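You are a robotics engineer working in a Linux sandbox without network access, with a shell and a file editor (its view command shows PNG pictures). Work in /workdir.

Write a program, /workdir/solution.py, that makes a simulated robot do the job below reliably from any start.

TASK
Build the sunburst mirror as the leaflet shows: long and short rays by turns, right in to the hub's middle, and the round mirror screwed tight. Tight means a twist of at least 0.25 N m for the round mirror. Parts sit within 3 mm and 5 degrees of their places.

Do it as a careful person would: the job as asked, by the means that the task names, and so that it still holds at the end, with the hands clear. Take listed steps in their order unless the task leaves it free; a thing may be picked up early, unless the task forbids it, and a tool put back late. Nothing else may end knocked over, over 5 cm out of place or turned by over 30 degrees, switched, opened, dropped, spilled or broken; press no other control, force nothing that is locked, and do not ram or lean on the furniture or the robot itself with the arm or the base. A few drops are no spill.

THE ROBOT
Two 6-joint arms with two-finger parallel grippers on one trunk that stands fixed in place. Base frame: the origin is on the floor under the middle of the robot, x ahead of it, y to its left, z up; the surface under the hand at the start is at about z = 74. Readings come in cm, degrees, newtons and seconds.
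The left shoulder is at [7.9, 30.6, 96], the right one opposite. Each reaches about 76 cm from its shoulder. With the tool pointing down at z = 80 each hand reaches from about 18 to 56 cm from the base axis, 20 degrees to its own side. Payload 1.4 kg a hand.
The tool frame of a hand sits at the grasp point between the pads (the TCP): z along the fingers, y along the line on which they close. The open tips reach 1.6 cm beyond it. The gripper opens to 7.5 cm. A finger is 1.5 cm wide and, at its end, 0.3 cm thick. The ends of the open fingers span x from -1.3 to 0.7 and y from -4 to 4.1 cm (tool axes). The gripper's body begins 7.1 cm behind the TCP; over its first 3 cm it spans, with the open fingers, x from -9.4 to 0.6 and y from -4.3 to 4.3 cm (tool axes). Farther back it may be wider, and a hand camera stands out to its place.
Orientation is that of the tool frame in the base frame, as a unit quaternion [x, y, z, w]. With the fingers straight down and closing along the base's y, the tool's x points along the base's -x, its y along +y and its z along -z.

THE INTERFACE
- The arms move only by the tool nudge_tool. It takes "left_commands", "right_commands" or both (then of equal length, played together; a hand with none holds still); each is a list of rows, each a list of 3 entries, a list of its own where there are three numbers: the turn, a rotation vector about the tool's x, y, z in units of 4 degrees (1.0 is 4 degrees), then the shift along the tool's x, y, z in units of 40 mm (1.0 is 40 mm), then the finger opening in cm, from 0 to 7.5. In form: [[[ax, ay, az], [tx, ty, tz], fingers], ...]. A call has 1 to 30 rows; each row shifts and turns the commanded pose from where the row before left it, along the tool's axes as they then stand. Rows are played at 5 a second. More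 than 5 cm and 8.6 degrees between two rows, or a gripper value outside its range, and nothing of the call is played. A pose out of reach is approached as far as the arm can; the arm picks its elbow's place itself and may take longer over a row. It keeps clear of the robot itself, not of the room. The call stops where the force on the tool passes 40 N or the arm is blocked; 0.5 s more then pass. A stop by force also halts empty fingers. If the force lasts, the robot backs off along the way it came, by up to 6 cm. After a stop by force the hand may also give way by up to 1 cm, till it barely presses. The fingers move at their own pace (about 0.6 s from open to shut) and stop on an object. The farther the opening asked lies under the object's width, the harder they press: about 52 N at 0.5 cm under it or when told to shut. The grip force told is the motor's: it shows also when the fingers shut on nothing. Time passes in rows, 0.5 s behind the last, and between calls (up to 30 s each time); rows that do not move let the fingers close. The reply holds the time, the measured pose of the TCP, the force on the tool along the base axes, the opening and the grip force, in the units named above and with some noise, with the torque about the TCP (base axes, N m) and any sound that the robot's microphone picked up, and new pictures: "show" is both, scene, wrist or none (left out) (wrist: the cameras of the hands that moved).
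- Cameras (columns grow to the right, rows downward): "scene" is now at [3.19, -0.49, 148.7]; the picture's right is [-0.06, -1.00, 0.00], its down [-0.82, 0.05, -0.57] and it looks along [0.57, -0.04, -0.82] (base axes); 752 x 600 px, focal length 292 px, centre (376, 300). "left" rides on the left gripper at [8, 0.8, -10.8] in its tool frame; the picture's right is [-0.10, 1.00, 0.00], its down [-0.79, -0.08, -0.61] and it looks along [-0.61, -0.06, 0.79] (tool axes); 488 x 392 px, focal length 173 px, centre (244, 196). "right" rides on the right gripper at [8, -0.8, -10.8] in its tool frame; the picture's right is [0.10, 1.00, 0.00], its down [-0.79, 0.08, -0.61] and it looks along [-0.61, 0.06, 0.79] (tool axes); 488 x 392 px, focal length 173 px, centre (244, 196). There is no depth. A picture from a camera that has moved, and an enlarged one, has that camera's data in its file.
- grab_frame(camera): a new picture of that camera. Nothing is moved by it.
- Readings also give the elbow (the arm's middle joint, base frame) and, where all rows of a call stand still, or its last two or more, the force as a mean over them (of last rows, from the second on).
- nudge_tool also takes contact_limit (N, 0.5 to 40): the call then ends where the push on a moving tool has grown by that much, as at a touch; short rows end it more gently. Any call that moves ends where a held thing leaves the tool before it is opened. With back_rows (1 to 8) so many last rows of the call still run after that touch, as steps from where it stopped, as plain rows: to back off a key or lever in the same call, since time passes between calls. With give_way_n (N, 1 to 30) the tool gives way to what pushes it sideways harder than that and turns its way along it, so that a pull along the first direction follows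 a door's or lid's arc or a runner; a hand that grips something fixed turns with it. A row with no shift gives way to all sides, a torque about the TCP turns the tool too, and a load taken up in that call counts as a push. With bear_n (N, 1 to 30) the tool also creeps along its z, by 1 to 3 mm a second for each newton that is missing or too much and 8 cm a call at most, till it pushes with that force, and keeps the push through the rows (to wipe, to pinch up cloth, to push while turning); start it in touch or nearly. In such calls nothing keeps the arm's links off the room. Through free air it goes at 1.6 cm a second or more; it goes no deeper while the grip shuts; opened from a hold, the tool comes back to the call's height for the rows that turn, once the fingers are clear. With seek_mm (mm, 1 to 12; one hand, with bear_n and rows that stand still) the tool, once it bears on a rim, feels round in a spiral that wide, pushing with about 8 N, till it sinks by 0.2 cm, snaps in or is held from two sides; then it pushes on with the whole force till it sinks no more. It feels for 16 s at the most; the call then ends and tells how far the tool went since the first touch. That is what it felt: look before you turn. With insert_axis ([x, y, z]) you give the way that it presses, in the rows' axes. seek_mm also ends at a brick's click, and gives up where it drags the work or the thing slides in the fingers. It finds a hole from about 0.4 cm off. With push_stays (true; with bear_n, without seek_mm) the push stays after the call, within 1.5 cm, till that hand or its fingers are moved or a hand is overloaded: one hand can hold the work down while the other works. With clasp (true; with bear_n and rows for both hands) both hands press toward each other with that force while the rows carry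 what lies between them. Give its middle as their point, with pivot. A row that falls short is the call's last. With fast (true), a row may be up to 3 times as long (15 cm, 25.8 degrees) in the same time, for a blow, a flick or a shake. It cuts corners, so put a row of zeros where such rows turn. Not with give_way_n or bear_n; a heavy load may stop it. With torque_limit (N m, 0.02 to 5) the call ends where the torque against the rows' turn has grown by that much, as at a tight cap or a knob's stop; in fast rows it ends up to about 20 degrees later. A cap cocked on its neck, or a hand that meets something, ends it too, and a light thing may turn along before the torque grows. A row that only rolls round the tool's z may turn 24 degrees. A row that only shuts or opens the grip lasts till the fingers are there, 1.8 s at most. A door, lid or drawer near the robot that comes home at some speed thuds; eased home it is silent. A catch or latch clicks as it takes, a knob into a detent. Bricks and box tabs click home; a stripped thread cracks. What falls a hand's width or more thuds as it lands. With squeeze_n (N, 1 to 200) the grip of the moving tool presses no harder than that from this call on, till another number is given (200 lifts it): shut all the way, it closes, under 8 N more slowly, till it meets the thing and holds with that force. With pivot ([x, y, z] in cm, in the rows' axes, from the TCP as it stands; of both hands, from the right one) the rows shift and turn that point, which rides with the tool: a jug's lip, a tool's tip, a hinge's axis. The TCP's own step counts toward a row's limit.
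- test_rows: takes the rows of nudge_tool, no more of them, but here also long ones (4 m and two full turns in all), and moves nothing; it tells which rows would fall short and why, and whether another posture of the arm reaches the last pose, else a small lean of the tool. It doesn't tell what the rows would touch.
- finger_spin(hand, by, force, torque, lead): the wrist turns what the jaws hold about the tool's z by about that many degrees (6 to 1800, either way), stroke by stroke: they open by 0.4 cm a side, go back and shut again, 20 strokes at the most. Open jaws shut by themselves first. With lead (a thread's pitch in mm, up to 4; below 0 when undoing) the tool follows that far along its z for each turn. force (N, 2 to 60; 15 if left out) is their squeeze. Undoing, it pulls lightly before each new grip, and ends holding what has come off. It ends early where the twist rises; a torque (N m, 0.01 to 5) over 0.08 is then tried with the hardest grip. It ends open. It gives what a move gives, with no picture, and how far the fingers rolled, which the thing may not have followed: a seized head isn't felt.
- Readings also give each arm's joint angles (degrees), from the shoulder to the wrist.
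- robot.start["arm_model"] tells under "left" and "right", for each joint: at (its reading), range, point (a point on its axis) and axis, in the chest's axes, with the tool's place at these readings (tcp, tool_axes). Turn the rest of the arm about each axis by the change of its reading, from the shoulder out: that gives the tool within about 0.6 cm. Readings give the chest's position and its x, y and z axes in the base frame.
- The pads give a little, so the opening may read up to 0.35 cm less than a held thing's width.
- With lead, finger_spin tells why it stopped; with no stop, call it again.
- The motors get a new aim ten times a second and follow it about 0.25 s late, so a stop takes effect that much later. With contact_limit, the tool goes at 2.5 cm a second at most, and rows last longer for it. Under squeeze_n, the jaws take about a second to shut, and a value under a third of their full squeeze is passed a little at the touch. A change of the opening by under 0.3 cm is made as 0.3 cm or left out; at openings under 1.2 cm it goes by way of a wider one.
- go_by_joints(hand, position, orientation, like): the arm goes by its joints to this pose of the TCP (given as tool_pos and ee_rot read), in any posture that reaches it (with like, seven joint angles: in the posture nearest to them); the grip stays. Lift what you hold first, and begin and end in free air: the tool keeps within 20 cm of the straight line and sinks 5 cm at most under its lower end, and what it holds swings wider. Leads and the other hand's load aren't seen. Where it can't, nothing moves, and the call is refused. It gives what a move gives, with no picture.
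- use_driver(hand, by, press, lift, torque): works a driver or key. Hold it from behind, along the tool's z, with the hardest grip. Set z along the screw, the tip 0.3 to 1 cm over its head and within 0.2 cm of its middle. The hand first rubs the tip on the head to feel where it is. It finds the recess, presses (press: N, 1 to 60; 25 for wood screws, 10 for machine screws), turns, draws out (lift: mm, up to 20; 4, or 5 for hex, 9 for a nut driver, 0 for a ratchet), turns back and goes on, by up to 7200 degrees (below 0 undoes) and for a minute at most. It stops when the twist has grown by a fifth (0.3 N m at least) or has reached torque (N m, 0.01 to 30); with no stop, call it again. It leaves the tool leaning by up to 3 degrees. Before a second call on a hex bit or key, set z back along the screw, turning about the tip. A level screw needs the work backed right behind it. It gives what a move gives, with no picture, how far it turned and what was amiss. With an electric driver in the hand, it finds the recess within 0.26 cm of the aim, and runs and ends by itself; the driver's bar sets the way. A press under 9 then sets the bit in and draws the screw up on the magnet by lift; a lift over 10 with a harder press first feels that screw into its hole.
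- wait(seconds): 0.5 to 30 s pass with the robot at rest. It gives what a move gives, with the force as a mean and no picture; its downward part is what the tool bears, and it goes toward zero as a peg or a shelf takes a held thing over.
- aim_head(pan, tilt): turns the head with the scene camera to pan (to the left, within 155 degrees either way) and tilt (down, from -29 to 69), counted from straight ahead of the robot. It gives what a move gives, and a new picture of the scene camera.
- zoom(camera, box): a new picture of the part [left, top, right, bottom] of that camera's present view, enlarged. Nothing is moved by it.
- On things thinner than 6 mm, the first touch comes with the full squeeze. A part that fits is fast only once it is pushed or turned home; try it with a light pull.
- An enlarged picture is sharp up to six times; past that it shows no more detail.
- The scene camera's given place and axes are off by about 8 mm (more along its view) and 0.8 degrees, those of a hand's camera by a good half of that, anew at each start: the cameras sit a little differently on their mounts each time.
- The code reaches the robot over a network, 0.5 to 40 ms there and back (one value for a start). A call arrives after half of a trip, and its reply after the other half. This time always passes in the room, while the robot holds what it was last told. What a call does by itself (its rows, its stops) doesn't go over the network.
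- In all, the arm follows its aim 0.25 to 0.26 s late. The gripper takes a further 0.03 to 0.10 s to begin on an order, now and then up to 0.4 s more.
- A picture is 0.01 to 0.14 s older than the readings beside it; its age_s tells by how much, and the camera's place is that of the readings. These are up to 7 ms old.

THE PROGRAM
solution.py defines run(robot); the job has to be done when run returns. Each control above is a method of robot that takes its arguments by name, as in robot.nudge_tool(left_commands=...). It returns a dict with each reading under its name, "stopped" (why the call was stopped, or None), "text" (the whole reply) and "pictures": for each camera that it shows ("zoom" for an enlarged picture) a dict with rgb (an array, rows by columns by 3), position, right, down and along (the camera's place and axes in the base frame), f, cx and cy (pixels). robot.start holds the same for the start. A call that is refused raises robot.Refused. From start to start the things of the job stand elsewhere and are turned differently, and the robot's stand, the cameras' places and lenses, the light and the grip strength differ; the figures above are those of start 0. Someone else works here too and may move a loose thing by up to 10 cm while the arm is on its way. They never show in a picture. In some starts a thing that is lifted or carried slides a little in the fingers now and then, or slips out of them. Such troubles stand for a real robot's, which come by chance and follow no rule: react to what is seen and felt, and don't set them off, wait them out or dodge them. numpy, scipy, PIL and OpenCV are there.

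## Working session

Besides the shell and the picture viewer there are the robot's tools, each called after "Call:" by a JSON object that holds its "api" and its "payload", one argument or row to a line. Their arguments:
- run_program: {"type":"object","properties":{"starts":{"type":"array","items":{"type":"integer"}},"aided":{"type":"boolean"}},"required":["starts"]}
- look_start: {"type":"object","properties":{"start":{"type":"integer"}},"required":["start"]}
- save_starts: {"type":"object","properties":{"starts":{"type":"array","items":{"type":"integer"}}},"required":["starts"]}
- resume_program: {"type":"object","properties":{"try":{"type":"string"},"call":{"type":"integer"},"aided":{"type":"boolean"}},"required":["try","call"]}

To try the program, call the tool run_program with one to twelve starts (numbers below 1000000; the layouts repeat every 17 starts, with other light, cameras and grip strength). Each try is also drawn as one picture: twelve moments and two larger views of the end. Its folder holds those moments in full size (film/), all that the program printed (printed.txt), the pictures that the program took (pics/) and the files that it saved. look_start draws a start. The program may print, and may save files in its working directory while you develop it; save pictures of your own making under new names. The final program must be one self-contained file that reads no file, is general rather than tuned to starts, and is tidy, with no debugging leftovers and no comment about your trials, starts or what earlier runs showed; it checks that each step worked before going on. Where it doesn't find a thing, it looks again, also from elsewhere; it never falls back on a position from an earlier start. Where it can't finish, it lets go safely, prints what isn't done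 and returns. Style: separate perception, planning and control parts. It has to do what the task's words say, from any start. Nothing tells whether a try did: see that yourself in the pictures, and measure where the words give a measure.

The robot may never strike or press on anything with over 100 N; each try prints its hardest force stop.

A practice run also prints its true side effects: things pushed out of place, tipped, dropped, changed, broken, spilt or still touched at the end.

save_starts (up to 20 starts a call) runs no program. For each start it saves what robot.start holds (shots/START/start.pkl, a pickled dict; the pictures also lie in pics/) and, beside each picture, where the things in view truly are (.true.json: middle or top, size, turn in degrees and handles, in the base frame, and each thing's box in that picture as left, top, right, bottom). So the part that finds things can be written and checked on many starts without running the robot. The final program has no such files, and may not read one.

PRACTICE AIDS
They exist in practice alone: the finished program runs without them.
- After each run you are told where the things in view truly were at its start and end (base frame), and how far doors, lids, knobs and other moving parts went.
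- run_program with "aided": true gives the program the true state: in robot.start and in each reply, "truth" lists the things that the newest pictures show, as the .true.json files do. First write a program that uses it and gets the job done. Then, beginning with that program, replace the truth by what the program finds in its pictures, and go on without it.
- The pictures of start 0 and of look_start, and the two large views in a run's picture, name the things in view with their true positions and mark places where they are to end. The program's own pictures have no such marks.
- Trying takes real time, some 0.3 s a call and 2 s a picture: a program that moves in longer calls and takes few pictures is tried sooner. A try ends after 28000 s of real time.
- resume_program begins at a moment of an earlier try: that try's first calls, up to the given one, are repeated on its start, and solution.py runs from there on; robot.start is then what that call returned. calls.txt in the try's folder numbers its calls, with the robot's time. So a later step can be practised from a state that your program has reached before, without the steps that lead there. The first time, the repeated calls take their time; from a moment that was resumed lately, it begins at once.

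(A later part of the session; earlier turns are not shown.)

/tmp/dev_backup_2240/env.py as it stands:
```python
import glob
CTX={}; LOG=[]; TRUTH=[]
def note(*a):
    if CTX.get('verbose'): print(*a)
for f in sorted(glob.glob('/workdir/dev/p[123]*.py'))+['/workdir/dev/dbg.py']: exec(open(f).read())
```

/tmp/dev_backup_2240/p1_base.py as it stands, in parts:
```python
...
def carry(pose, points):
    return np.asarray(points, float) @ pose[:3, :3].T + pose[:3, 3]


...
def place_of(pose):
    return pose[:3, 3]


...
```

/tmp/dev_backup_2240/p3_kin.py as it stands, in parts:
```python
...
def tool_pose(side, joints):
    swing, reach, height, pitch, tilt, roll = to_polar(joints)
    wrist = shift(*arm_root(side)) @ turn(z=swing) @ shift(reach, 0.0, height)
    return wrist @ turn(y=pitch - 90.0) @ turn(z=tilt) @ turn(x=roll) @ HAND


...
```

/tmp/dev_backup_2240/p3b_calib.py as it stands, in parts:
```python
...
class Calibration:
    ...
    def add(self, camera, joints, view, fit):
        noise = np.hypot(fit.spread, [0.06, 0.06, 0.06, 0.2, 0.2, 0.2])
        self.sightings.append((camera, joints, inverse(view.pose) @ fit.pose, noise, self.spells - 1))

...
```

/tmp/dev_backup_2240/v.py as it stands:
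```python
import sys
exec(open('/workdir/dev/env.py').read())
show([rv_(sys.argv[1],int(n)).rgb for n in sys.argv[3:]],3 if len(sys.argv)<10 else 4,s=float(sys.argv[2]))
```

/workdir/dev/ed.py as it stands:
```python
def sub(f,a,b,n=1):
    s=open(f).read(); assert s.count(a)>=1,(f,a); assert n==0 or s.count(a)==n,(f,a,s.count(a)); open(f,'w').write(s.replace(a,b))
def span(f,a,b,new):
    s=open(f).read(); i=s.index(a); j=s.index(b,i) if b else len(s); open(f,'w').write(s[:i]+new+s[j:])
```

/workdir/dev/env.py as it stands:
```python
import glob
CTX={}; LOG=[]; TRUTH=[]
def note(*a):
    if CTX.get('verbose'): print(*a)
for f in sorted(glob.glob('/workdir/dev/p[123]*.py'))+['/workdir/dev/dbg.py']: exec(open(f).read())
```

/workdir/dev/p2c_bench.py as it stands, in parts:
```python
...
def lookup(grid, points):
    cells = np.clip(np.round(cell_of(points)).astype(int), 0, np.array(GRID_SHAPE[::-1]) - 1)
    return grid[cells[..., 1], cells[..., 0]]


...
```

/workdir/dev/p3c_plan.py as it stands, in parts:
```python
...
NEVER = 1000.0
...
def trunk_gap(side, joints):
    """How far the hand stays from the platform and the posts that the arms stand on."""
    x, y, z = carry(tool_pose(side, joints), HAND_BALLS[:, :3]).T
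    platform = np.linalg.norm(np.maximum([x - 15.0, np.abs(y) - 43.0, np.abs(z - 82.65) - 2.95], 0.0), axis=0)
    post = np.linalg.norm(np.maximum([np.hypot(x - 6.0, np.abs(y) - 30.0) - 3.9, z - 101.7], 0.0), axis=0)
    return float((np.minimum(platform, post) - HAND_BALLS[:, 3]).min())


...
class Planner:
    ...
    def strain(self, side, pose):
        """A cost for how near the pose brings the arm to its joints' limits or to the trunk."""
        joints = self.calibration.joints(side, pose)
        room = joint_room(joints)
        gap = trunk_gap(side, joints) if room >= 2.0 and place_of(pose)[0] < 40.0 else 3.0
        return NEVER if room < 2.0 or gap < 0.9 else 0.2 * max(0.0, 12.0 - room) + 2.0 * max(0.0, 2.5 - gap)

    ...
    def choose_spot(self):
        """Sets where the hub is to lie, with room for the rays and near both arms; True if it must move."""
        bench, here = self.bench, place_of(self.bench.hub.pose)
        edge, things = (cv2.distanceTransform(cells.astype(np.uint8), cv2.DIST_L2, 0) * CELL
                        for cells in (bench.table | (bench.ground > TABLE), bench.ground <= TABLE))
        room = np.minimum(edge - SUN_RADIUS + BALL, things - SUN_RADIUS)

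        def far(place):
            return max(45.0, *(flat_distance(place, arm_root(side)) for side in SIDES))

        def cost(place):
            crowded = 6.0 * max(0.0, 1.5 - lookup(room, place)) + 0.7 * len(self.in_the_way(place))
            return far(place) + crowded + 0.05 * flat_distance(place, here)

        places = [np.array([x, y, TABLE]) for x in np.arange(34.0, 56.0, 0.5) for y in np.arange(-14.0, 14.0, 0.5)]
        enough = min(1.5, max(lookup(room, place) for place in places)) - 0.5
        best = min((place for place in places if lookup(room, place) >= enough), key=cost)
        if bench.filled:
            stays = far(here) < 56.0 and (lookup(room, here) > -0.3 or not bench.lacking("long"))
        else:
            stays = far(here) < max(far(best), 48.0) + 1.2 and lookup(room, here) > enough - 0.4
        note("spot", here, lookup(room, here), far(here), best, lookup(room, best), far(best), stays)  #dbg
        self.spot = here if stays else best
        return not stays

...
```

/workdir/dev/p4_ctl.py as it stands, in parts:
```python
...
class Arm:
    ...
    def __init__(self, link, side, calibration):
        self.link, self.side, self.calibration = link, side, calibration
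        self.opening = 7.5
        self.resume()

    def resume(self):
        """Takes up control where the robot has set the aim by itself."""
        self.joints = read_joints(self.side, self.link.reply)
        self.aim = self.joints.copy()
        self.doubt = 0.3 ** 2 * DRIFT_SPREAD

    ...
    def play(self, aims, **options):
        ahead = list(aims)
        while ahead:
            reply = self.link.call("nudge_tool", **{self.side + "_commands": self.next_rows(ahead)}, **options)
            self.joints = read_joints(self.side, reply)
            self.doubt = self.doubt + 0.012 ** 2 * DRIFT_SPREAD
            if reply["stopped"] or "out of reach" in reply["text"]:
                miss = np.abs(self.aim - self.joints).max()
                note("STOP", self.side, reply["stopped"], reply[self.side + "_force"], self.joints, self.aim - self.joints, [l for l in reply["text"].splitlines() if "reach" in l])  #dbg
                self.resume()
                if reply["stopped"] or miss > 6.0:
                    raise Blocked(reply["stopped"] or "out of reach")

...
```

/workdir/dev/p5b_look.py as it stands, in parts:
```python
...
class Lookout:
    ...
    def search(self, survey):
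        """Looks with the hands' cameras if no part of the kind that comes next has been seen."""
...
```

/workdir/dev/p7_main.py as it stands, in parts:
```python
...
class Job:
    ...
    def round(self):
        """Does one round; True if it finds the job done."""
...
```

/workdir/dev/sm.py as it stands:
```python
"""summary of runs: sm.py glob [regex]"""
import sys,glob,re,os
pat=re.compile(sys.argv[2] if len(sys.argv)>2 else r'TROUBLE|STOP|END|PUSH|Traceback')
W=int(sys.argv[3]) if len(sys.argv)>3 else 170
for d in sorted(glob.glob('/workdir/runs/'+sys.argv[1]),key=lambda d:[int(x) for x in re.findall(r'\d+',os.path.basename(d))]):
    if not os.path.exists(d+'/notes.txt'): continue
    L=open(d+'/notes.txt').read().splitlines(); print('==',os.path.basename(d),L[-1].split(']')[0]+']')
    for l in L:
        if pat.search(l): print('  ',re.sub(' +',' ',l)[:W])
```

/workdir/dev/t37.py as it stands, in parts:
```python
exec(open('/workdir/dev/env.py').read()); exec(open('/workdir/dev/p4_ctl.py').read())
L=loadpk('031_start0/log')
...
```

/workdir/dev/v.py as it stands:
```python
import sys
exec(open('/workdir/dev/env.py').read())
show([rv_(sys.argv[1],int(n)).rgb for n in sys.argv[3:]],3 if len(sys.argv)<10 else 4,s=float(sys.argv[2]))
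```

```bash
cd /workdir/dev; python sm.py '037*' 'TROUBLE|STOP|PUSH|rake|GAPS' 150; python ins.py '037*'
```

```text
== 037_start4 [1052 1651s v270]
   [558 863s v155] TROUBLE a ray won't go into its slot 
   [624 976s v173] TROUBLE a short ray can't be taken as planned 
   [632 991s v179] TROUBLE a short ray can't be taken as planned 
   [716 1127s v206] TROUBLE a ray isn't in its slot 
   [778 1230s v229] GAPS [ 0.03 0.05 0.07 0.02 0.05 0. 0.05 -0.04 0.08 -0.01 -0.01 0.11 0. 0.02] []
   [826 1310s v245] GAPS [-0.05 0.01 0.02 -0.14 0.04 -0.03 0.03 0.12 0.15 0.03 0.19 0.04 -0. -0.03] [8, 10]
   [846 1342s v246] PUSH 8 0.15 left True 1.09 [-0.07 -0.04 0.02 0.02 -0.01 -0.02]
   [861 1361s v247] PUSH 10 0.19 left False 1.09 [-0.14 0.07 0.05 0.25 0.43 -0. ]
   [878 1397s v253] GAPS [ 0.04 -0. 0.04 0.09 0.06 0.02 0.13 0.04 0.11 0.02 -0.02 -0.03 -0.03 -0.02] []
== 037_start6 [1246 1836s v308]
   [156 297s v71] TROUBLE a ray isn't in its slot 
   [200 364s v87] TROUBLE a ray isn't in its slot 
   [623 953s v185] TROUBLE a ray won't go into its slot 
   [689 1047s v203] rake short [ 70.44 -19.88 74.99] right [ 74.78 -19.53 75.82 96.92 105.82 43.83] 45.00 [ 62.64 -21.48 76.24 115.1 123.77 16.29] 15.00
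   [703 1075s v204] TROUBLE a short ray had to be drawn nearer 
   [745 1141s v213] STOP right None [0.3, -1.6, 3.7] [56.23 42.9 92.59 35.71 -5.02 44.79] [-0.06 0.11 0. 0.06 0.12 -0.03] ["right hand out of reach, appr
   [747 1143s v213] STOP right None [0.4, -1.8, 4.9] [56.3 42.96 92.48 35.88 -5.18 45.1 ] [-0.02 -0.01 0.02 0.13 0.08 -0.26] ["right hand out of reach, a
   [750 1146s v214] STOP right None [-1.4, -2.2, 5.4] [56.42 43.09 92.29 36.1 -5.31 45.09] [-0.01 0.17 -0. 0.58 0.51 0.06] ["right hand out of reach, app
   [751 1147s v214] STOP right None [-0.9, -2.5, 5.1] [56.42 43.09 92.29 36.1 -5.31 45.09] [0. 0.18 0. 0.58 0.49 0.07] ["right hand out of reach, approac
   [752 1148s v214] STOP right None [-1.5, -3.1, 5.1] [56.42 43.09 92.27 36.16 -5.31 45.1 ] [-0.01 0.17 0.03 0.52 0.48 0.06] ["right hand out of reach, a
   [753 1148s v214] STOP right None [-1.1, -2.4, 5.3] [56.42 43.11 92.23 36.19 -5.31 45.1 ] [-0. 0.17 0.04 0.53 0.47 0.07] ["right hand out of reach, app
   [754 1149s v214] STOP right None [-1.3, -1.8, 5.5] [56.42 43.11 92.23 36.19 -5.31 45.1 ] [0. 0.19 0. 0.57 0.47 0.07] ["right hand out of reach, approa
   [755 1150s v214] STOP right None [-0.8, -3.1, 4.2] [56.44 43.12 92.22 36.19 -5.29 45.1 ] [-0.01 0.18 0.01 0.56 0.45 0.06] ["right hand out of reach, a
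   [756 1150s v214] STOP right None [0.2, -2.2, 5.1] [56.45 43.11 92.22 36.2 -5.29 45.17] [-0.01 0.19 -0.01 0.57 0.43 0.01] ["right hand out of reach, ap
   [757 1151s v214] STOP right None [-0.5, -2.1, 5.2] [56.45 43.11 92.22 36.2 -5.29 45.17] [0. 0.19 0. 0.57 0.41 0. ] ["right hand out of reach, approach
   [759 1152s v215] STOP right None [-1.2, -3.0, 5.8] [56.47 43.11 92.22 36.2 -5.35 45.18] [-0.02 0.19 0.01 0.57 0.48 0.14] ["right hand out of reach, ap
   [760 1153s v215] STOP right None [-0.6, -2.9, 5.0] [56.47 43.11 92.22 36.2 -5.34 45.18] [-0.01 0.2 -0. 0.58 0.43 0.16] ["right hand out of reach, appr
   [761 1154s v215] STOP right None [-1.5, -1.7, 5.0] [56.47 43.13 92.21 36.2 -5.34 45.18] [0. 0.18 0.02 0.57 0.41 0.16] ["right hand out of reach, appro
   [762 1154s v215] STOP right None [-0.3, -1.7, 5.7] [56.48 43.14 92.2 36.19 -5.34 45.18] [-0. 0.18 0. 0.6 0.41 0.16] ["right hand out of reach, approac
   [763 1155s v215] STOP right None [-0.9, -2.5, 5.7] [56.48 43.14 92.2 36.19 -5.34 45.18] [0. 0.18 0. 0.6 0.4 0.16] ["right hand out of reach, approache
   [764 1156s v215] STOP right None [-0.2, -2.5, 5.6] [56.48 43.16 92.16 36.22 -5.34 45.18] [-0. 0.17 0.04 0.57 0.4 0.16] ["right hand out of reach, appr
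   [765 1156s v215] STOP right None [-0.8, -1.9, 4.3] [56.48 43.16 92.16 36.22 -5.34 45.18] [0. 0.19 0. 0.62 0.4 0.16] ["right hand out of reach, approac
   [766 1157s v215] STOP right None [0.0, -3.1, 4.5] [56.49 43.16 92.13 36.28 -5.34 45.19] [-0.01 0.18 0.03 0.56 0.39 0.15] ["right hand out of reach, ap
   [768 1158s v216] STOP right None [-1.3, -1.6, 5.3] [56.49 43.21 92.09 36.29 -5.34 45.19] [-0. 0.14 0.04 0.58 0.31 0.32] ["right hand out of reach, app
   [769 1159s v216] STOP right None [-1.3, -3.2, 5.7] [56.49 43.21 92.09 36.29 -5.34 45.19] [0. 0.17 0. 0.62 0.3 0.32] ["right hand out of reach, approac
   [770 1160s v216] STOP right None [0.3, -3.1, 5.4] [56.49 43.21 92.09 36.29 -5.34 45.19] [0. 0.17 0. 0.62 0.3 0.32] ["right hand out of reach, approach
   [771 1160s v216] STOP right None [-0.7, -1.4, 6.6] [56.5 43.22 92.08 36.28 -5.34 45.19] [-0. 0.17 0.01 0.62 0.3 0.32] ["right hand out of reach, appro
   [772 1161s v216] STOP right None [-0.9, -2.5, 6.1] [56.5 43.21 92.09 36.29 -5.33 45.2 ] [-0.01 0.17 -0. 0.63 0.28 0.32] ["right hand out of reach, app
   [773 1162s v216] STOP right None [-1.2, -2.0, 5.8] [56.51 43.22 92.08 36.3 -5.35 45.2 ] [-0. 0.17 0. 0.61 0.29 0.32] ["right hand out of reach, approa
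   [774 1162s v216] STOP right None [-0.7, -1.5, 6.1] [56.53 43.27 92.04 36.31 -5.37 45.2 ] [-0.03 0.12 0.04 0.6 0.3 0.32] ["right hand out of reach, app
   [775 1163s v216] STOP right None [-0.2, -2.3, 5.4] [56.54 43.27 92.05 36.4 -5.32 45.84] [-0. -0. -0.01 0.62 0.2 -0.3 ] ["right hand out of reach, appr
   [777 1164s v217] STOP right None [-1.2, -2.0, 5.1] [56.55 43.29 92.01 36.42 -5.27 45.97] [-0.01 0.16 0.04 0.62 0.28 -0.37] ["right hand out of reach, 
   [778 1165s v217] STOP right None [-0.8, -2.3, 5.8] [56.55 43.29 92.01 36.42 -5.27 45.97] [ 0. 0.18 0. 0.67 0.26 -0.36] ["right hand out of reach, appr
   [779 1166s v217] STOP right None [-0.4, -2.2, 6.0] [56.55 43.3 91.99 36.5 -5.29 46.01] [-0. 0.18 0.03 0.59 0.28 -0.41] ["right hand out of reach, appr
   [780 1166s v217] STOP right None [-0.8, -2.2, 5.4] [56.55 43.32 91.97 36.5 -5.29 46.01] [ 0. 0.17 0.02 0.63 0.27 -0.4 ] ["right hand out of reach, app
   [781 1167s v217] STOP right None [-1.5, -1.8, 6.3] [56.57 43.31 91.97 36.5 -5.31 46.02] [-0.02 0.18 0. 0.64 0.29 -0.41] ["right hand out of reach, app
   [782 1168s v217] STOP right None [-1.0, -2.2, 5.4] [56.57 43.31 91.97 36.51 -5.3 46.02] [-0.01 0.18 -0. 0.64 0.25 -0.4 ] ["right hand out of reach, ap
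   [783 1168s v217] STOP right None [-1.0, -1.7, 5.8] [56.57 43.31 91.97 36.51 -5.3 46.02] [ 0. 0.18 0. 0.64 0.23 -0.39] ["right hand out of reach, appro
   [784 1169s v217] STOP right None [-0.4, -2.2, 4.5] [56.57 43.31 91.97 36.51 -5.3 46.02] [ 0. 0.18 0. 0.64 0.23 -0.39] ["right hand out of reach, appro
   [787 1171s v218] STOP right None [-0.6, -2.7, 5.4] [56.62 43.67 91.24 37.54 -5.23 45.94] [-0.09 -0.06 0.43 0. 0.35 -0.26] ["right hand out of reach, a
   [788 1172s v218] STOP right None [-1.6, -1.4, 6.5] [56.59 43.68 91.23 37.54 -5.15 45.93] [ 0.03 0.16 0.01 0.49 0.08 -0.19] ["right hand out of reach, 
   [789 1173s v218] STOP right None [-0.3, -1.5, 7.5] [56.61 43.68 91.24 37.55 -5.15 45.89] [-0.01 0.16 -0. 0.49 0.15 -0.17] ["right hand out of reach, a
   [790 1174s v218] STOP right None [0.1, -1.2, 5.8] [56.61 43.68 91.24 37.55 -5.15 45.89] [ 0. 0.16 0. 0.49 0.12 -0.16] ["right hand out of reach, appro
   [791 1174s v218] STOP right None [-0.5, -1.1, 6.4] [56.6 43.68 91.2 37.61 -5.15 45.89] [ 0.01 0.16 0.04 0.43 0.12 -0.16] ["right hand out of reach, ap
   [792 1175s v218] STOP right None [0.6, -2.0, 6.5] [56.6 43.68 91.2 37.61 -5.15 45.89] [ 0. 0.18 0. 0.47 0.13 -0.17] ["right hand out of reach, approac
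   [793 1176s v218] STOP right None [-0.1, -2.3, 5.2] [56.61 43.68 91.2 37.61 -5.15 45.9 ] [-0.01 0.18 -0. 0.47 0.13 -0.17] ["right hand out of reach, ap
   [795 1177s v219] STOP right None [-0.1, -1.0, 6.6] [56.61 43.68 91.2 37.61 -5.15 45.9 ] [0. 0.26 0. 0.45 0. 0. ] ["right hand out of reach, approached
   [796 1177s v219] STOP right None [0.6, -1.0, 5.7] [56.6 43.68 91.2 37.63 -5.12 45.9 ] [ 0. 0.26 -0. 0.43 -0.03 -0. ] ["right hand out of reach, approa
   [797 1178s v219] STOP right None [-0.8, -1.1, 6.9] [56.6 43.68 91.2 37.63 -5.12 45.9 ] [0. 0.26 0. 0.45 0. 0. ] ["right hand out of reach, approached 
   [798 1179s v219] STOP right None [-0.3, -1.1, 5.5] [56.59 43.68 91.21 37.62 -5.06 45.89] [ 0.02 0.26 -0. 0.45 -0.06 0.01] ["right hand out of reach, a
   [799 1180s v219] STOP right None [-0.4, -1.4, 6.9] [56.53 43.72 91.16 37.69 -5.01 45.88] [ 0.06 0.22 0.04 0.33 -0.16 0.01] ["right hand out of reach, 
   [800 1180s v219] STOP right None [-1.0, -1.4, 5.6] [56.53 43.72 91.16 37.69 -5.01 45.88] [ 0. 0.24 0. 0.38 0. -0.06] ["right hand out of reach, approa
   [801 1181s v219] STOP right None [-0.2, -1.0, 6.3] [56.53 43.72 91.17 37.69 -5.01 45.88] [-0.01 0.24 -0. 0.37 -0. -0.07] ["right hand out of reach, ap
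   [802 1182s v219] STOP right None [-0.6, -1.9, 5.6] [56.53 43.73 91.13 37.72 -5.01 45.88] [-0. 0.22 0.04 0.35 0. -0.06] ["right hand out of reach, appr
   [804 1183s v220] STOP right None [-0.6, -0.8, 5.8] [56.53 43.74 91.13 37.73 -4.98 45.88] [ 0.01 0.21 0. 0.43 -0.03 0.08] ["right hand out of reach, ap
   [805 1184s v220] STOP right None [-0.3, -2.1, 6.3] [56.53 43.74 91.13 37.73 -4.98 45.88] [-0.01 0.21 -0. 0.44 -0. 0.07] ["right hand out of reach, app
   [806 1184s v220] STOP right None [-1.2, -1.0, 5.8] [56.53 43.74 91.13 37.73 -4.98 45.88] [0. 0.21 0. 0.45 0. 0.07] ["right hand out of reach, approach
   [807 1185s v220] STOP right None [-0.3, -1.7, 6.8] [56.53 43.74 91.1 37.79 -4.98 45.89] [-0. 0.2 0.03 0.39 0. 0.07] ["right hand out of reach, approac
   [808 1186s v220] STOP right None [-0.5, -0.7, 6.7] [56.54 43.74 91.11 37.79 -4.97 45.89] [-0.01 0.22 -0. 0.42 -0. 0.07] ["right hand out of reach, app
   [809 1186s v220] STOP right None [-0.7, -0.8, 6.8] [56.54 43.76 91.09 37.8 -4.97 45.89] [ 0. 0.2 0.02 0.42 -0. 0.07] ["right hand out of reach, approa
   [810 1187s v220] STOP right None [0.1, -1.6, 4.9] [56.54 43.76 91.09 37.8 -4.97 45.89] [0. 0.21 0. 0.44 0. 0.07] ["right hand out of reach, approached
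   [811 1188s v220] STOP right None [-0.6, -0.8, 6.4] [56.56 43.77 91.1 37.79 -4.96 45.9 ] [-0.02 0.19 -0.01 0.45 -0.01 0.06] ["right hand out of reach, 
   [813 1189s v221] STOP right None [-0.5, -1.6, 5.9] [56.54 43.77 91.1 37.8 -4.94 45.89] [ 0.01 0.2 -0. 0.46 -0.03 0.22] ["right hand out of reach, appr
   [814 1190s v221] STOP right None [-0.2, -1.1, 6.5] [56.54 43.78 91.11 37.82 -4.9 45.89] [ 0. 0.2 -0. 0.43 -0.04 0.21] ["right hand out of reach, appro
   [815 1190s v221] STOP right None [-0.2, -2.0, 6.6] [56.54 43.78 91.08 37.88 -4.9 45.9 ] [-0. 0.19 0.03 0.39 0. 0.2 ] ["right hand out of reach, approa
   [816 1191s v221] STOP right None [-1.2, -0.1, 5.4] [56.54 43.78 91.08 37.88 -4.9 45.9 ] [0. 0.2 0. 0.43 0. 0.2 ] ["right hand out of reach, approached
   [817 1192s v221] STOP right None [-0.8, -0.9, 5.5] [56.55 43.78 91.08 37.88 -4.9 45.9 ] [-0.01 0.2 -0. 0.42 -0. 0.2 ] ["right hand out of reach, appro
   [818 1192s v221] STOP right None [-0.8, -2.4, 6.9] [56.58 43.85 91.02 38.03 -4.8 45.86] [-0.03 0.13 0.06 0.28 -0.09 0.23] ["right hand out of reach, a
   [819 1193s v221] STOP right None [0.3, -0.9, 6.7] [56.56 43.85 91.03 38.04 -4.72 45.86] [ 0.02 0.16 -0. 0.3 -0.32 0.28] ["right hand out of reach, app
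   [820 1194s v221] STOP right None [0.3, -1.2, 6.3] [56.57 43.86 91.01 38.11 -4.71 45.87] [-0.01 0.15 0.02 0.24 -0.28 0.26] ["right hand out of reach, a
   [822 1195s v222] STOP right None [0.1, -0.9, 6.5] [56.57 43.86 91.01 38.12 -4.68 45.87] [ 0. 0.16 -0. 0.23 -0.42 0.26] ["right hand out of reach, appr
   [823 1196s v222] STOP right None [-0.3, -1.6, 6.0] [56.58 43.88 91.02 38.1 -4.61 45.87] [-0. 0.14 -0.01 0.25 -0.48 0.26] ["right hand out of reach, ap
   [824 1196s v222] STOP right None [-0.1, -0.5, 5.8] [56.57 43.88 91.01 38.18 -4.58 45.88] [ 0. -0. 0.01 0.26 -0.5 0.25] ["right hand out of reach, appr
   [825 1197s v222] STOP right None [0.5, -1.7, 6.6] [56.6 43.96 90.93 38.29 -4.63 45.88] [-0.03 -0.08 0.08 0.17 -0.44 0.25] ["right hand out of reach, a
   [826 1198s v222] STOP right None [0.8, -0.5, 6.3] [56.61 43.96 90.94 38.29 -4.62 45.89] [-0.01 0. -0. 0.23 -0.51 0.27] ["right hand out of reach, appr
   [827 1198s v222] STOP right None [-0.5, -0.9, 6.8] [56.61 43.96 90.95 38.3 -4.62 45.89] [-0. 0. -0.01 0.22 -0.52 0.27] ["right hand out of reach, appr
   [828 1199s v222] STOP right None [0.5, -1.3, 6.2] [56.6 43.95 90.94 38.33 -4.59 45.88] [ 0.01 0.01 0.01 0.19 -0.56 0.28] ["right hand out of reach, ap
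   [829 1200s v222] STOP right None [-0.2, -2.4, 6.8] [56.6 43.97 90.87 38.41 -4.6 45.88] [-0. -0.02 0.07 0.12 -0.53 0.27] ["right hand out of reach, app
   [831 1201s v223] STOP right None [-0.5, 0.1, 6.5] [56.61 43.97 90.88 38.42 -4.59 45.88] [-0. 0.23 -0.01 -0.1 -0.7 0.32] ["right hand out of reach, app
   [832 1202s v223] STOP right None [-1.1, -1.0, 6.8] [56.61 43.96 90.89 38.43 -4.59 45.88] [-0. 0.23 -0.01 -0.12 -0.7 0.32] ["right hand out of reach, a
   [833 1202s v223] STOP right None [-0.4, -1.7, 5.3] [56.6 43.97 90.86 38.52 -4.58 45.93] [ 0. 0.21 0.03 -0.22 -0.71 0.27] ["right hand out of reach, ap
   [834 1203s v223] STOP right None [-0.5, -1.6, 5.6] [56.6 43.97 90.86 38.52 -4.58 45.93] [ 0. 0.22 0. -0.18 -0.7 0.28] ["right hand out of reach, appro
   [835 1204s v223] STOP right None [-0.1, -1.6, 6.7] [56.61 43.97 90.87 38.53 -4.58 45.93] [-0. 0.23 -0.01 -0.19 -0.7 0.28] ["right hand out of reach, a
   [836 1204s v223] STOP right None [-1.2, -1.2, 5.8] [56.61 43.97 90.88 38.53 -4.57 45.93] [-0.01 0.22 -0. -0.2 -0.7 0.28] ["right hand out of reach, ap
   [837 1205s v223] STOP right None [0.1, -0.9, 5.9] [56.61 43.97 90.85 38.59 -4.58 45.94] [-0. 0.21 0.03 -0.26 -0.7 0.28] ["right hand out of reach, app
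   [838 1206s v223] STOP right None [-1.1, 0.0, 5.6] [56.62 44. 90.85 38.59 -4.57 45.94] [-0. 0.2 -0. -0.22 -0.7 0.28] ["right hand out of reach, approac
   [840 1207s v224] STOP right None [-0.8, -0.1, 5.2] [56.62 44. 90.86 38.59 -4.57 45.94] [-0.21 0.27 -0. -0.39 -0.46 0.15] ["right hand out of reach, ap
   [841 1208s v224] STOP right None [-0.1, -0.9, 6.3] [56.61 44. 90.86 38.59 -4.52 45.99] [-0.19 0.27 -0.01 -0.4 -0.51 0.1 ] ["right hand out of reach, a
   [842 1208s v224] STOP right None [-0.3, -1.7, 6.5] [56.61 44. 90.84 38.65 -4.52 46. ] [-0.21 0.26 0.03 -0.47 -0.48 0.08] ["right hand out of reach, ap
   [843 1209s v224] STOP right None [0.4, -0.7, 5.3] [56.61 44.02 90.8 38.68 -4.52 46. ] [-0.21 0.25 0.04 -0.47 -0.48 0.09] ["right hand out of reach, ap
   [844 1210s v224] STOP right None [0.6, -0.6, 6.8] [56.62 44.02 90.81 38.71 -4.54 46. ] [-0.22 0.27 -0.01 -0.45 -0.46 0.09] ["right hand out of reach, 
   [845 1210s v224] STOP right None [-0.2, -0.3, 5.6] [56.61 44.03 90.81 38.72 -4.51 46. ] [-0.2 0.26 0. -0.47 -0.51 0.09] ["right hand out of reach, app
   [846 1211s v224] STOP right None [-0.5, -0.2, 6.6] [56.62 44.02 90.81 38.73 -4.51 46.01] [-0.21 0.27 -0. -0.47 -0.49 0.08] ["right hand out of reach, 
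   [847 1212s v224] STOP right None [1.0, -0.4, 5.9] [56.63 44.03 90.78 38.79 -4.51 46.01] [-0.22 0.26 0.02 -0.53 -0.5 0.08] ["right hand out of reach, a
   [848 1212s v225] TROUBLE a ray won't go into its slot 
   [874 1261s v236] TROUBLE a ray isn't in its slot 
   [968 1421s v266] GAPS [0.04 0.01 0. 0.05 0.2 0.05 0.08 0.03 0.03 0.07 0.04 0.03 0.01 0.01] [4]
   [981 1436s v267] PUSH 4 0.20 right False 0.00 [-0. 0. 0. 0. -0. -0.]
   [993 1457s v271] GAPS [ 0.02 0.01 0.02 0.06 0.19 0.03 0.07 0.08 0.05 0.07 0.04 -0.05 -0.04 -0. ] [4]
   [1010 1477s v272] PUSH 4 0.19 right False 1.10 [-0.2 0.04 0.16 -0.24 0.82 0.13]
   [1020 1495s v275] GAPS [ 0.01 0. -0. 0.05 -0.02 0.01 0.07 0.07 0.02 0.08 0.01 0.03 0.01 -0.01] []
   [1065 1568s v289] GAPS [ 0.01 -0.1 0.03 -0.03 -0.01 -0.04 0.06 0.05 0.09 0.09 0.15 0.08 0.06 0.01] []
== 037_start7 [1552 2307s v335]
   [154 292s v64] STOP left None [-1.0, 0.5, 1.3] [-58.5 81.93 17.19 87.11 -5.78 60.08] [-0.23 0.85 -1.1 0.59 0.14 0.02] ['left hand out of reach, approa
   [487 770s v137] TROUBLE a ray has slid too far in the fingers 
   [488 772s v137] STOP right stopped in row 6 (right hand): the arm was blocked; the commanded pose is now the measured one [3.3, 2.2, 2.3] [35.95 74.2 
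   [488 772s v137] TROUBLE stopped in row 6 (right hand): the arm was blocked; the commanded pose is now the measured one 
   [727 1042s v178] TROUBLE a ray won't go into its slot 
   [821 1184s v198] STOP right stopped in row 2 (right hand): the force on the tool passed its limit at 40 N (the readings are from after the stop); the 
   [821 1184s v198] TROUBLE stopped in row 2 (right hand): the force on the tool passed its limit at 40 N (the readings are from after the stop); the com
   [881 1279s v220] GAPS [ 0.02 -0.05 0.01 -0.02 0.01 -0.02 0.37 -0. -0. 0.04 0.09 0.33 0.16 0.43] [11, 13, 12, 6]
   [890 1293s v221] PUSH 11 0.33 right False 1.08 [-0.34 -0.03 0.03 -0.06 0.13 -0.14]
   [904 1309s v222] PUSH 13 0.43 right False 1.08 [-0.46 -0.04 0.06 -0.51 0.45 0.21]
   [915 1321s v223] PUSH 12 0.16 right False 1.08 [-0.17 0.02 0.05 0.11 0.62 -0.04]
   [931 1348s v224] PUSH 6 0.37 left True 1.08 [-0.41 -0.08 0.01 1.16 0.23 0.06]
   [943 1371s v228] GAPS [ 0.01 -0.02 0. 0.02 0.01 -0. -0.01 0.01 0.01 0.06 0.1 0.18 0. 0.04] [11]
   [951 1389s v229] PUSH 11 0.18 right False 1.08 [-0.22 -0. 0. 0.04 -0.1 -0.1 ]
   [964 1416s v233] GAPS [ 0.02 -0.01 0. 0.01 0.02 -0.01 -0.01 0.01 0.03 0.04 0.09 -0.08 -0. 0.02] []
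   [1013 1493s v249] GAPS [-0.01 -0.08 0.04 -0.1 0.01 -0.01 0.05 0.22 0.03 0.71 0.13 -0.11 0.01 0.04] [9, 7]
   [1027 1521s v250] PUSH 9 0.71 left False 1.08 [-1.07 -0.02 0.09 -1.24 0.02 0.6 ]
   [1045 1544s v251] PUSH 7 0.22 left True 1.08 [-0.17 -0.06 0.05 0.01 0.23 0.09]
   [1057 1567s v255] GAPS [ 0.05 0.03 0.05 -0.01 0.03 0.01 0.14 0.08 0.22 -0.07 0.65 0.04 -0.01 -0.03] [10, 8]
   [1069 1582s v256] PUSH 10 0.65 left False 1.08 [-0.65 0.09 0.31 -0.14 1.51 -0.06]
   [1082 1596s v257] PUSH 8 0.22 left False 1.08 [-0.27 0.04 -0.01 0.05 -0.19 0.08]
   [1099 1629s v263] GAPS [ 0.02 -0.03 -0. 0.12 0.03 0.01 -0.02 0.06 -0.06 -0.12 -0.01 0.04 0.04 0.01] []
   [1101 1635s v264] TROUBLE a round mirror isn't where it was seen 
   [1115 1663s v272] GAPS [ 0.03 0.05 0.07 0.02 -0.02 -0.09 -0.05 0.08 -0.09 -0.11 -0. -0.14 -0.07 0.03] []
   [1172 1735s v286] TROUBLE the round mirror won't go over the stud 
   [1194 1777s v295] GAPS [ 0.08 0.05 0.1 0.03 -0. -0.07 -0.03 0.11 0.3 -0.11 0.03 0.25 -0.22 -0.04] [11, 8]
   [1206 1802s v296] PUSH 11 0.25 right False 1.08 [-0.18 0.02 0.03 0.02 0.44 -0.14]
   [1223 1829s v297] PUSH 8 0.30 left False 1.08 [-0.17 -0. 0.02 -0. -0. -0.01]
   [1240 1863s v303] GAPS [ 0.06 0.02 0.01 0.05 0.08 0.03 0.06 0.15 -0.08 -0.14 0.1 0.08 -0.08 -0.08] [7]
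   [1258 1882s v304] PUSH 7 0.15 left True 1.08 [-0.04 0. 0. 0.06 0.08 -0.2 ]
   [1270 1906s v308] GAPS [ 0.04 0.04 0.06 0.14 0.06 0.13 0.28 0.21 -0.04 0.12 0.16 0.06 -0.1 -0.11] [7, 10, 6]
   [1288 1926s v309] PUSH 7 0.21 left True 1.08 [-0.09 -0.06 -0.01 -0.09 0.15 -0.02]
   [1303 1945s v310] PUSH 10 0.16 left False 1.08 [-0.19 0.15 -0.06 0.07 0.2 0.06]
   [1324 1968s v311] PUSH 6 0.28 left True 1.08 [-0.04 0.01 0.03 0.33 -0.01 0.02]
   [1336 1992s v315] GAPS [ 0.06 0.04 0.09 0.07 -0.01 -0.06 0.01 0.22 -0.05 -0.05 0.06 1.01 -0.06 -0.02] [7, 11]
   [1354 2015s v316] PUSH 7 0.22 left True 1.08 [-0.05 -0.02 -0.02 -0.02 0.15 -0.11]
   [1369 2039s v317] PUSH 11 1.01 right False 1.08 [-0.92 -0.02 -0. 0.05 0.13 -0.15]
== 037_start14 [1242 1901s v310]
   [402 643s v120] TROUBLE the hub or the held ray isn't seen 
   [450 721s v137] TROUBLE the fingers missed a short ray 
   [705 1095s v188] TROUBLE a short ray doesn't stay where it is seen 
   [717 1113s v196] TROUBLE a short ray doesn't stay where it is seen 
   [729 1133s v204] TROUBLE a short ray doesn't stay where it is seen 
   [741 1151s v212] TROUBLE a short ray doesn't stay where it is seen 
   [753 1170s v220] TROUBLE a short ray doesn't stay where it is seen 
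   [822 1247s v234] TROUBLE the hub or the held ray isn't seen 
   [884 1353s v256] GAPS [-0.2 0.06 0.49 0.12 0.21 0.02 -0.07 -0.01 -0.01 0.12 -0.01 -0. 0. 0.04] [2, 4]
   [894 1375s v257] PUSH 2 0.49 left False 1.09 [-0.5 -0.01 0.04 0.17 0.08 -0.17]
   [909 1394s v258] PUSH 4 0.21 left True 1.09 [-0.12 -0.03 0. -0.14 0.2 0.04]
   [923 1422s v263] GAPS [ 0.31 0.06 0.54 0.16 0.1 -0. -0. 0. -0. 0.12 0. 0.01 0.01 0.05] [0, 2, 3]
   [932 1432s v264] PUSH 0 0.31 left False 1.09 [-0.34 0.03 0.07 0.27 0.64 0.02]
   [944 1446s v265] PUSH 2 0.54 left False 1.09 [-0.58 0.04 0.06 0.27 0.61 0.12]
   [955 1458s v266] PUSH 3 0.16 left False 1.10 [-0.19 0.01 -0.01 0.01 0.05 0.06]
   [971 1485s v272] GAPS [ 0.01 0.09 0.04 -0.06 0.09 0.02 -0.01 -0.01 -0.02 0.13 0.01 0.03 -0.01 0.05] []
   [1016 1563s v286] GAPS [-0.06 -0.02 0.12 -0.08 0.07 -0.04 -0.04 0.12 0.06 0.22 0.28 0.11 -0.11 0.03] [10, 9]
   [1032 1592s v287] PUSH 10 0.28 left False 1.09 [-0.07 -0.02 0.01 -0.31 -0.03 -0.19]
   [1049 1610s v288] PUSH 9 0.22 left False 1.10 [-0.22 0.04 -0.02 -0.1 0. 0.02]
   [1064 1640s v293] GAPS [ 0.05 0.14 0.03 0.12 0.02 -0.04 0. 0.03 0.04 0.02 0.01 0.02 -0.01 0.1 ] []
== 037_start14 22 ok 1111110101111110000001 
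 kind l3 l2 l2 l2 l4 lr10 lr2 s2 s4 s3 sr5 sr3 s3 s2 
 y -0 -2 -2 -3 -4 3 3 -2 1 -2 4 -2 5 5 
 z 20 2 12 8 1 37 9 -4 15 13 18 1 20 -12 
 hubmove 8 17 10 11 5 17 15 7 9 8 12 12 8 9 
 hubsup 96 87 93 99 95 78 92 86 83 93 84 82 86 85 
 endx -6 -9 -4 -7 22 6 -1 -23 2 -3 -5 16 -9 2 
 gap -13 -4 -8 9 -0 -3 -5 -0 -1 0 -1 25 8 -1
== 037_start4 17 ok 11111111111011001 
 kind l3 l2 l3 l2 lr3 lr2 l3 s2 s3 sr2 sr2 sr2 s2 s4 lr2 
 y -1 -11 -6 2 16 4 2 1 2 3 3 -2 8 -2 -5 
 z 5 17 24 23 -67 10 19 5 14 -0 3 -2 4 -14 -3 
 hubmove 18 3 4 6 8 2 7 17 9 18 13 8 13 11 13 
 hubsup 96 96 94 94 90 79 97 85 90 71 77 88 85 86 92 
 endx 1 -1 6 -13 -15 6 7 2 5 -9 -32 -13 0 -9 -18 
 gap -10 2 -11 -4 -16 -10 -1 8 -0 4 13 5 -2 -1 -1
== 037_start6 19 ok 0011111111111011011 
 kind l3 l3 l3 l3 l5 l2 l2 l2 lr3 s2 s2 s2 s2 s3 sr3 s2 sr4 
 y 13 19 4 -14 -4 -0 1 -4 9 -3 2 3 -0 3 3 -5 12 
 z 42 28 16 14 -25 31 30 19 1 5 17 10 7 22 9 21 -0 
 hubmove 2 9 6 7 13 4 11 13 26 11 7 9 9 6 11 11 8 
 hubsup 94 95 99 91 93 91 96 97 89 91 93 82 89 94 94 73 89 
 endx 2 5 -16 4 1 1 -10 -7 -23 -17 -11 5 -9 3 -15 -4 -30 
 gap -2 -12 -12 -9 4 -12 -2 -2 -2 0 1 0 -2 8 -5 -1 5
== 037_start7 17 ok 11111111011101101 
 kind l4 l2 lr2 lr2 lr2 l2 l7 s2 s3 s4 sr4 sr3 sr2 s3 
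 y -1 -1 2 -13 3 -4 -5 -0 4 -2 1 -3 -0 3 
 z 9 10 4 -3 17 35 19 -6 7 27 32 2 33 -1 
 hubmove 6 12 10 9 7 15 17 18 15 4 13 13 34 6 
 hubsup 98 93 85 85 81 91 95 91 88 88 86 86 85 83 
 endx -10 -12 -15 -24 -35 -12 18 -5 3 20 -17 -19 5 22 
 gap -2 1 3 -3 -5 24 30 -2 7 14 0 -1 42 -6
```

```bash
cd /workdir/dev; grep -h -m1 "STOP" ../runs/037_start6/notes.txt | cut -c100-700; grep -h -m1 "STOP" ../runs/036_start4/notes.txt | cut -c100-700; cat > nt.py <<'E'
import sys,re
run,a,b=sys.argv[1],int(sys.argv[2]),int(sys.argv[3]); W=int(sys.argv[4]) if len(sys.argv)>4 else 170; last=''
for l in open(f'/workdir/runs/{run}/notes.txt'):
    m=re.match(r'\[(\d+) \d+s (v-?\d+)\] +(.*)',l)
    if m and a<=int(m[1])<=b:
        t=re.sub(r' +',' ',m[3]).replace('[ ','[').replace(' ]',']').replace('0.','.'); k=t.split()[0]
        if k in('disc','scores','stacked','spot','checkpoint') or k==last=='STOP': continue
        last=k; print(m[1],m[2],t[:W])
E
python - <<'E'
from ed import *
sub('sm.py',"    for l in L:\n        if pat.search(l): print(","    last=''\n    for l in L:\n        if 'STOP' in l and 'STOP' in last: continue\n        if pat.search(l): last=l; print(")
E
python nt.py 037_start6 726 756; python v.py 037_start6 0.8 213 214
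```

```text
1  0.    0.06  0.12 -0.03] ["right hand out of reach, approached as far as the arm can: row 1 (row 1: the arm would meet the robot's body; short by 0.5 cm and 1.0 degrees)"]
  0.19 -0.01 -0.01 -0.01 -0.06] ["right hand out of reach, approached as far as the arm can: row 1 (row 1: the arm would meet the robot's body; short by 0.4 cm and 1.0 degrees)"]
726 v211 SLOT 8 short -166.50
727 v211 short [42.98 -35.69 75.36] ('right', True, 8.0) .00 .00 3.60 1.70
728 v212 see [-.76 .14 -.14 1.04 .44 -.47] .90 67 pitch -4.4 true tilt 5 dz -.31
735 v212 width 1.10 [.02 -.06 -.02 .28 .08 .02] .00 3.60 6.70
738 v213 held [.47 .01 .17 .01 -2.13 .01] .95 37 hub [-.08 .1 . .06 -.09 .14] .90 693
739 v213 off [.58 .34 2.12 .55 -.43 .33] [1.04 .79 .74]
745 v213 STOP right None [.3, -1.6, 3.7] [56.23 42.9 92.59 35.71 -5.02 44.79] [-.06 .11 . .06 .12 -.03] ["right hand out of reach, approached as far as the arm can: row 1 (row 1: 
749 v214 held [.02 -.02 .03 .03 .2 -.01] .94 37 hub [-.37 -.22 -.07 -.13 .2 -.15] .74 292
749 v214 off [-.03 -.2 1.2 .07 .47 .] [.13 -.05 .74]
750 v214 STOP right None [-1.4, -2.2, 5.4] [56.42 43.09 92.29 36.1 -5.31 45.09] [-.01 .17 -. .58 .51 .06] ["right hand out of reach, approached as far as the arm can: row 1 (row 1Traceback (most recent call last):
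  File "/workdir/dev/v.py", line 2, in <module>
    exec(open('/workdir/dev/env.py').read())
    ~~~~^^^^^^^^^^^^^^^^^^^^^^^^^^^^^^^^^^^^
  File "<string>", line 5, in <module>
  File "<string>", line 11, in <module>
    from ._optimize import *
    from scipy.linalg import cholesky, issymmetric, LinAlgError
    from ._cythonized_array_utils import *
  File "scipy/linalg/_cythonized_array_utils.pyx", line 11, in init scipy.linalg._cythonized_array_utils
    from scipy._lib._array_api import (Array, array_namespace, is_lazy_array,
                                       is_numpy, is_marray, xp_result_device,
                                       xp_size, xp_result_type)
    from scipy._lib.array_api_compat import (
    ...<11 lines>...
    )
    from numpy import *  # noqa: F403  # pyright: ignore[reportWildcardImportFromLibrary]
    ^^^^^^^^^^^^^^^^^^^
  File "<frozen importlib._bootstrap>", line 1418, in _handle_fromlist
  File "<frozen importlib._bootstrap>", line 1420, in _handle_fromlist
    import numpy.f2py as f2py
    from . import diagnose, f2py2e
    from . import (
    ...<8 lines>...
    )
    from .crackfortran import markoutercomma
    from pathlib import Path
    from ._local import *
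    import ntpath
  File "<frozen importlib._bootstrap>", line 1360, in _find_and_load
  File "<frozen importlib._bootstrap>", line 1331, in _find_and_load_unlocked
  File "<frozen importlib._bootstrap>", line 935, in _load_unlocked
  File "<frozen importlib._bootstrap>", line 1176, in exec_module
  File "<frozen ntpath>", line 172, in <module>
  File "/workdir/dev/nt.py", line 2, in <module>
    run,a,b=sys.argv[1],int(sys.argv[2]),int(sys.argv[3]); W=int(sys.argv[4]) if len(sys.argv)>4 else 170; last=''
                        ~~~^^^^^^^^^^^^^
ValueError: invalid literal for int() with base 10: '0.8'
```

```bash
cd /workdir/dev; mv nt.py nn.py; rm -rf __pycache__/nt.*; cat > t48.py <<'E'
exec(open('/workdir/dev/env.py').read())
import re
def row(side,q):
    T=tool_pose(side,q); return np.r_[place_of(T),carry(T,[8.4,0,-12.5]),trunk_gap(side,q)]
for f in sorted(glob.glob('/workdir/runs/03[1-7]*/notes.txt')):
    seen=set()
    for l in open(f):
        if 'STOP' in l and "robot's body" in l:
            side=l.split()[4]; a=re.findall(r'\[([-\d\s.]+)\]',l.split('] ',1)[1]); q=np.array(a[0].split(),float); k=tuple(np.round(q/1.5))
            if k not in seen: seen.add(k); print(f.split('/')[-2],side,q,row(side,q),re.search(r'short by.*degrees',l)[0])
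R=[]
for f in sorted(glob.glob('/workdir/runs/03[67]*/log.pkl')):
    for e in pickle.load(open(f,'rb')):
        if e['tag'] in('dip',) : R.append(np.r_[row(e['side'],e['q']),e['side']=='left'])
R=np.array(R); print(R[np.argsort(R[:,3])[:14]])
E
python t48.py; python v.py 037_start6 0.8 213 214
```

```text
036_start4 right [ 54.96  34.81 107.4   25.22  -5.01  29.33] [27.45  1.79 77.59 17.58 -3.24 87.8   0.79] short by 0.4 cm and 1.0 degrees
037_start6 right [56.23 42.9  92.59 35.71 -5.02 44.79] [28.02  5.86 77.65 17.92  3.33 88.53  1.54] short by 0.5 cm and 1.0 degrees
037_start6 right [56.3  42.96 92.48 35.88 -5.18 45.1 ] [28.    5.87 77.64 17.88  3.41 88.53  1.51] short by 0.4 cm and 1.0 degrees
037_start6 right [56.42 43.09 92.29 36.1  -5.31 45.09] [27.95  5.89 77.62 17.83  3.45 88.51  1.46] short by 2.2 cm and 5.0 degrees
037_start6 right [56.42 43.11 92.23 36.19 -5.31 45.1 ] [27.95  5.88 77.63 17.84  3.45 88.52  1.47] short by 3.2 cm and 7.0 degrees
037_start6 right [56.54 43.27 92.05 36.4  -5.32 45.84] [27.85  5.96 77.59 17.74  3.65 88.51  1.4 ] short by 1.1 cm and 3.0 degrees
037_start6 right [56.62 43.67 91.24 37.54 -5.23 45.94] [27.73  5.95 77.61 17.71  3.74 88.64  1.48] short by 1.3 cm and 3.0 degrees
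037_start6 right [56.6  43.96 90.93 38.29 -4.63 45.88] [27.48  5.85 77.55 17.64  3.68 88.74  1.5 ] short by 1.2 cm and 5.0 degrees
[[25.88 -5.94 76.63 17.32 -6.23 89.02  1.53  1.  ]
 [27.22  7.63 77.21 17.74  8.95 88.84  1.65  1.  ]
 [27.42  7.69 76.43 18.77  9.82 88.58  2.21  1.  ]
 [26.41  5.62 76.76 18.86  5.72 89.79  3.1   0.  ]
 [27.18  9.31 77.52 19.26 10.61 90.26  3.71  0.  ]
 [27.17  9.34 77.55 19.28 10.7  90.3   3.76  0.  ]
 [27.25  8.95 76.65 19.4  10.72 89.38  3.2   0.  ]
 [27.96  5.63 77.5  19.41  3.38 89.69  3.41  0.  ]
 [27.95  5.65 77.48 19.45  3.43 89.71  3.45  0.  ]
 [27.97  5.65 77.46 19.53  3.51 89.75  3.55  0.  ]
 [27.95  5.68 77.51 19.55  3.6  89.83  3.62  0.  ]
 [27.94  5.69 77.51 19.57  3.65 89.87  3.66  0.  ]
 [27.34  4.84 77.2  19.59  2.34 89.87  3.67  0.  ]
 [27.91  5.7  77.52 19.6   3.73 89.92  3.71  0.  ]]
```

```bash
cd /workdir/dev; python - <<'E'
from ed import *
sub('p3c_plan.py','''place_of(pose)[0] < 40.0 else 3.0
        return NEVER if room < 2.0 or gap < 0.9 else 0.2 * max(0.0, 12.0 - room) + 2.0 * max(0.0, 2.5 - gap)''','''place_of(pose)[0] < 42.0 else 4.0
        return NEVER if room < 2.0 or gap < 1.2 else 0.2 * max(0.0, 12.0 - room) + max(0.0, 4.0 - gap) ** 2''')
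sub('p3c_plan.py','np.arange(34.0, 56.0, 0.5)','np.arange(37.0, 56.0, 0.5)')
sub('p3c_plan.py','and lookup(room, here) > enough - 0.4','and lookup(room, here) > enough - 0.4 and here[0] > 36.0')
sub('p4_ctl.py','''            if reply["stopped"] or "out of reach" in reply["text"]:
''','''            self.shortfalls = self.shortfalls + 1 if "out of reach" in reply["text"] else 0
            if reply["stopped"] or self.shortfalls:
''')
sub('p4_ctl.py','if reply["stopped"] or miss > 6.0:','if reply["stopped"] or miss > 6.0 or self.shortfalls > 5:')
sub('p4_ctl.py','''        self.opening = 7.5
        self.resume()''','''        self.opening, self.shortfalls = 7.5, 0
        self.resume()''')
E
python nn.py 037_start7 462 500; python nn.py 037_start7 805 822 230
```

```text
462 v133 check [-.01 -.18 -.21 -.07 -.24 -.38] .84 316
462 v133 seat 12 short -43 [-.02 -.01 -. -.34 .02 -.17] .82 50 .57
462 v133 TRUE hub [36.8, -2.5, 75.6] -42.00 gaps -68:.24 -16:.42 -170:.05 -43:-.06 139:-.05 87:.01 -120:-.00 35:-.08
462 v133 SLOT 0 short 8.10
463 v133 short [39.58 -27.43 76.] ('right', False, .0) .00 .00 3.60 .00
464 v134 see [.25 -.3 -.12 -.74 .55 2.2] .87 69 pitch .6 true tilt 0 dz -.17
469 v134 width 1.08 [-. .08 -.04 -.27 .01 -.06] .00 3.60 5.00
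472 v135 held [-.06 .01 -.16 .22 -1.04 .26] .93 39 hub [.05 .35 -.11 .12 -.38 .42] .85 345
472 v135 off [.27 -.41 2.09 -.04 -.87 .14] [-.28 -.68 .74]
482 v136 held [.03 .01 -.09 .19 -.13 .25] 1.00 44 hub [.66 .17 .07 -.16 .32 -.52] .79 293
482 v136 off [.52 .04 1.58 .5 -.15 .77] [.19 -.13 .74]
487 v137 held [.04 .03 -.11 .14 -.4 -.11] 1.00 44 hub [.49 .27 .22 -.01 .09 -.19] .77 266
487 v137 TROUBLE a ray has slid too far in the fingers 
488 v137 STOP right stopped in row 6 (right hand): the arm was blocked; the commanded pose is now the measured one [3.3, 2.2, 2.3] [35.95 74.2 31.12 68.73 -.52 28.52] [.01 4.94 -1
488 v137 TROUBLE stopped in row 6 (right hand): the arm was blocked; the commanded pose is now the measured one 
489 v137 lay short [32.93 -44.41 75.36 2.55 -4.42 59.96] 3.45
500 v142 hub [36.15 -3.02 73.97 -.07 .27 8.03] .88 868
500 v142 SURVEY 8 [] {'long': 0, 'short': 6, 'plate': 1, 'mirror': 1} amiss []
500 v142 TRUE hub [36.6, -2.7, 75.6] -42.00 gaps -68:.15 -16:.42 -171:.01 -42:.01 137:.01 86:.02 -119:-.05 35:.14
500 v142 SLOT 4 short 11.89
807 v195 held [.01 .02 .08 -.02 .54 .09] .81 34 hub [-.32 .1 -.04 -.1 .04 .17] .85 365
807 v195 in [.61 . .33 .52 -.38 -.05]
808 v195 end [.05 .05 .33 .21 -.55 .04]
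813 v196 check [.04 -.28 -.14 -.33 -.11 -.37] .85 622
815 v197 check [.06 .19 .18 .1 -.26 .33] .84 344
815 v197 seat 6 short 159 [.42 -.02 -. -.51 .03 .71] .93 53 .76
815 v197 TRUE hub [36.7, -2.2, 75.6] -46.00 gaps -71:.38 160:.40 -19:.47 -148:-.07 -174:.06 -45:.14 135:-.00 -97:.16 84:-.04 6:.05 -122:.03 109:-.04 32:.03
815 v197 SLOT 2 short 56.50
816 v197 short [67.48 -38.91 74.56] ('right', False, 8.0) -21.00 .00 3.60 5.65
817 v198 see [-.5 .03 -.26 -.86 .92 .2] .93 99 pitch -3.9 true tilt 5 dz -.45
821 v198 STOP right stopped in row 2 (right hand): the force on the tool passed its limit at 40 N (the readings are from after the stop); the commanded pose is now the measured one [3.9, -.2, 2.5] [-3.81 71.01 43.4 43.22 15.04 -101.02] [.1
821 v198 TROUBLE stopped in row 2 (right hand): the force on the tool passed its limit at 40 N (the readings are from after the stop); the commanded pose is now the measured one 
```

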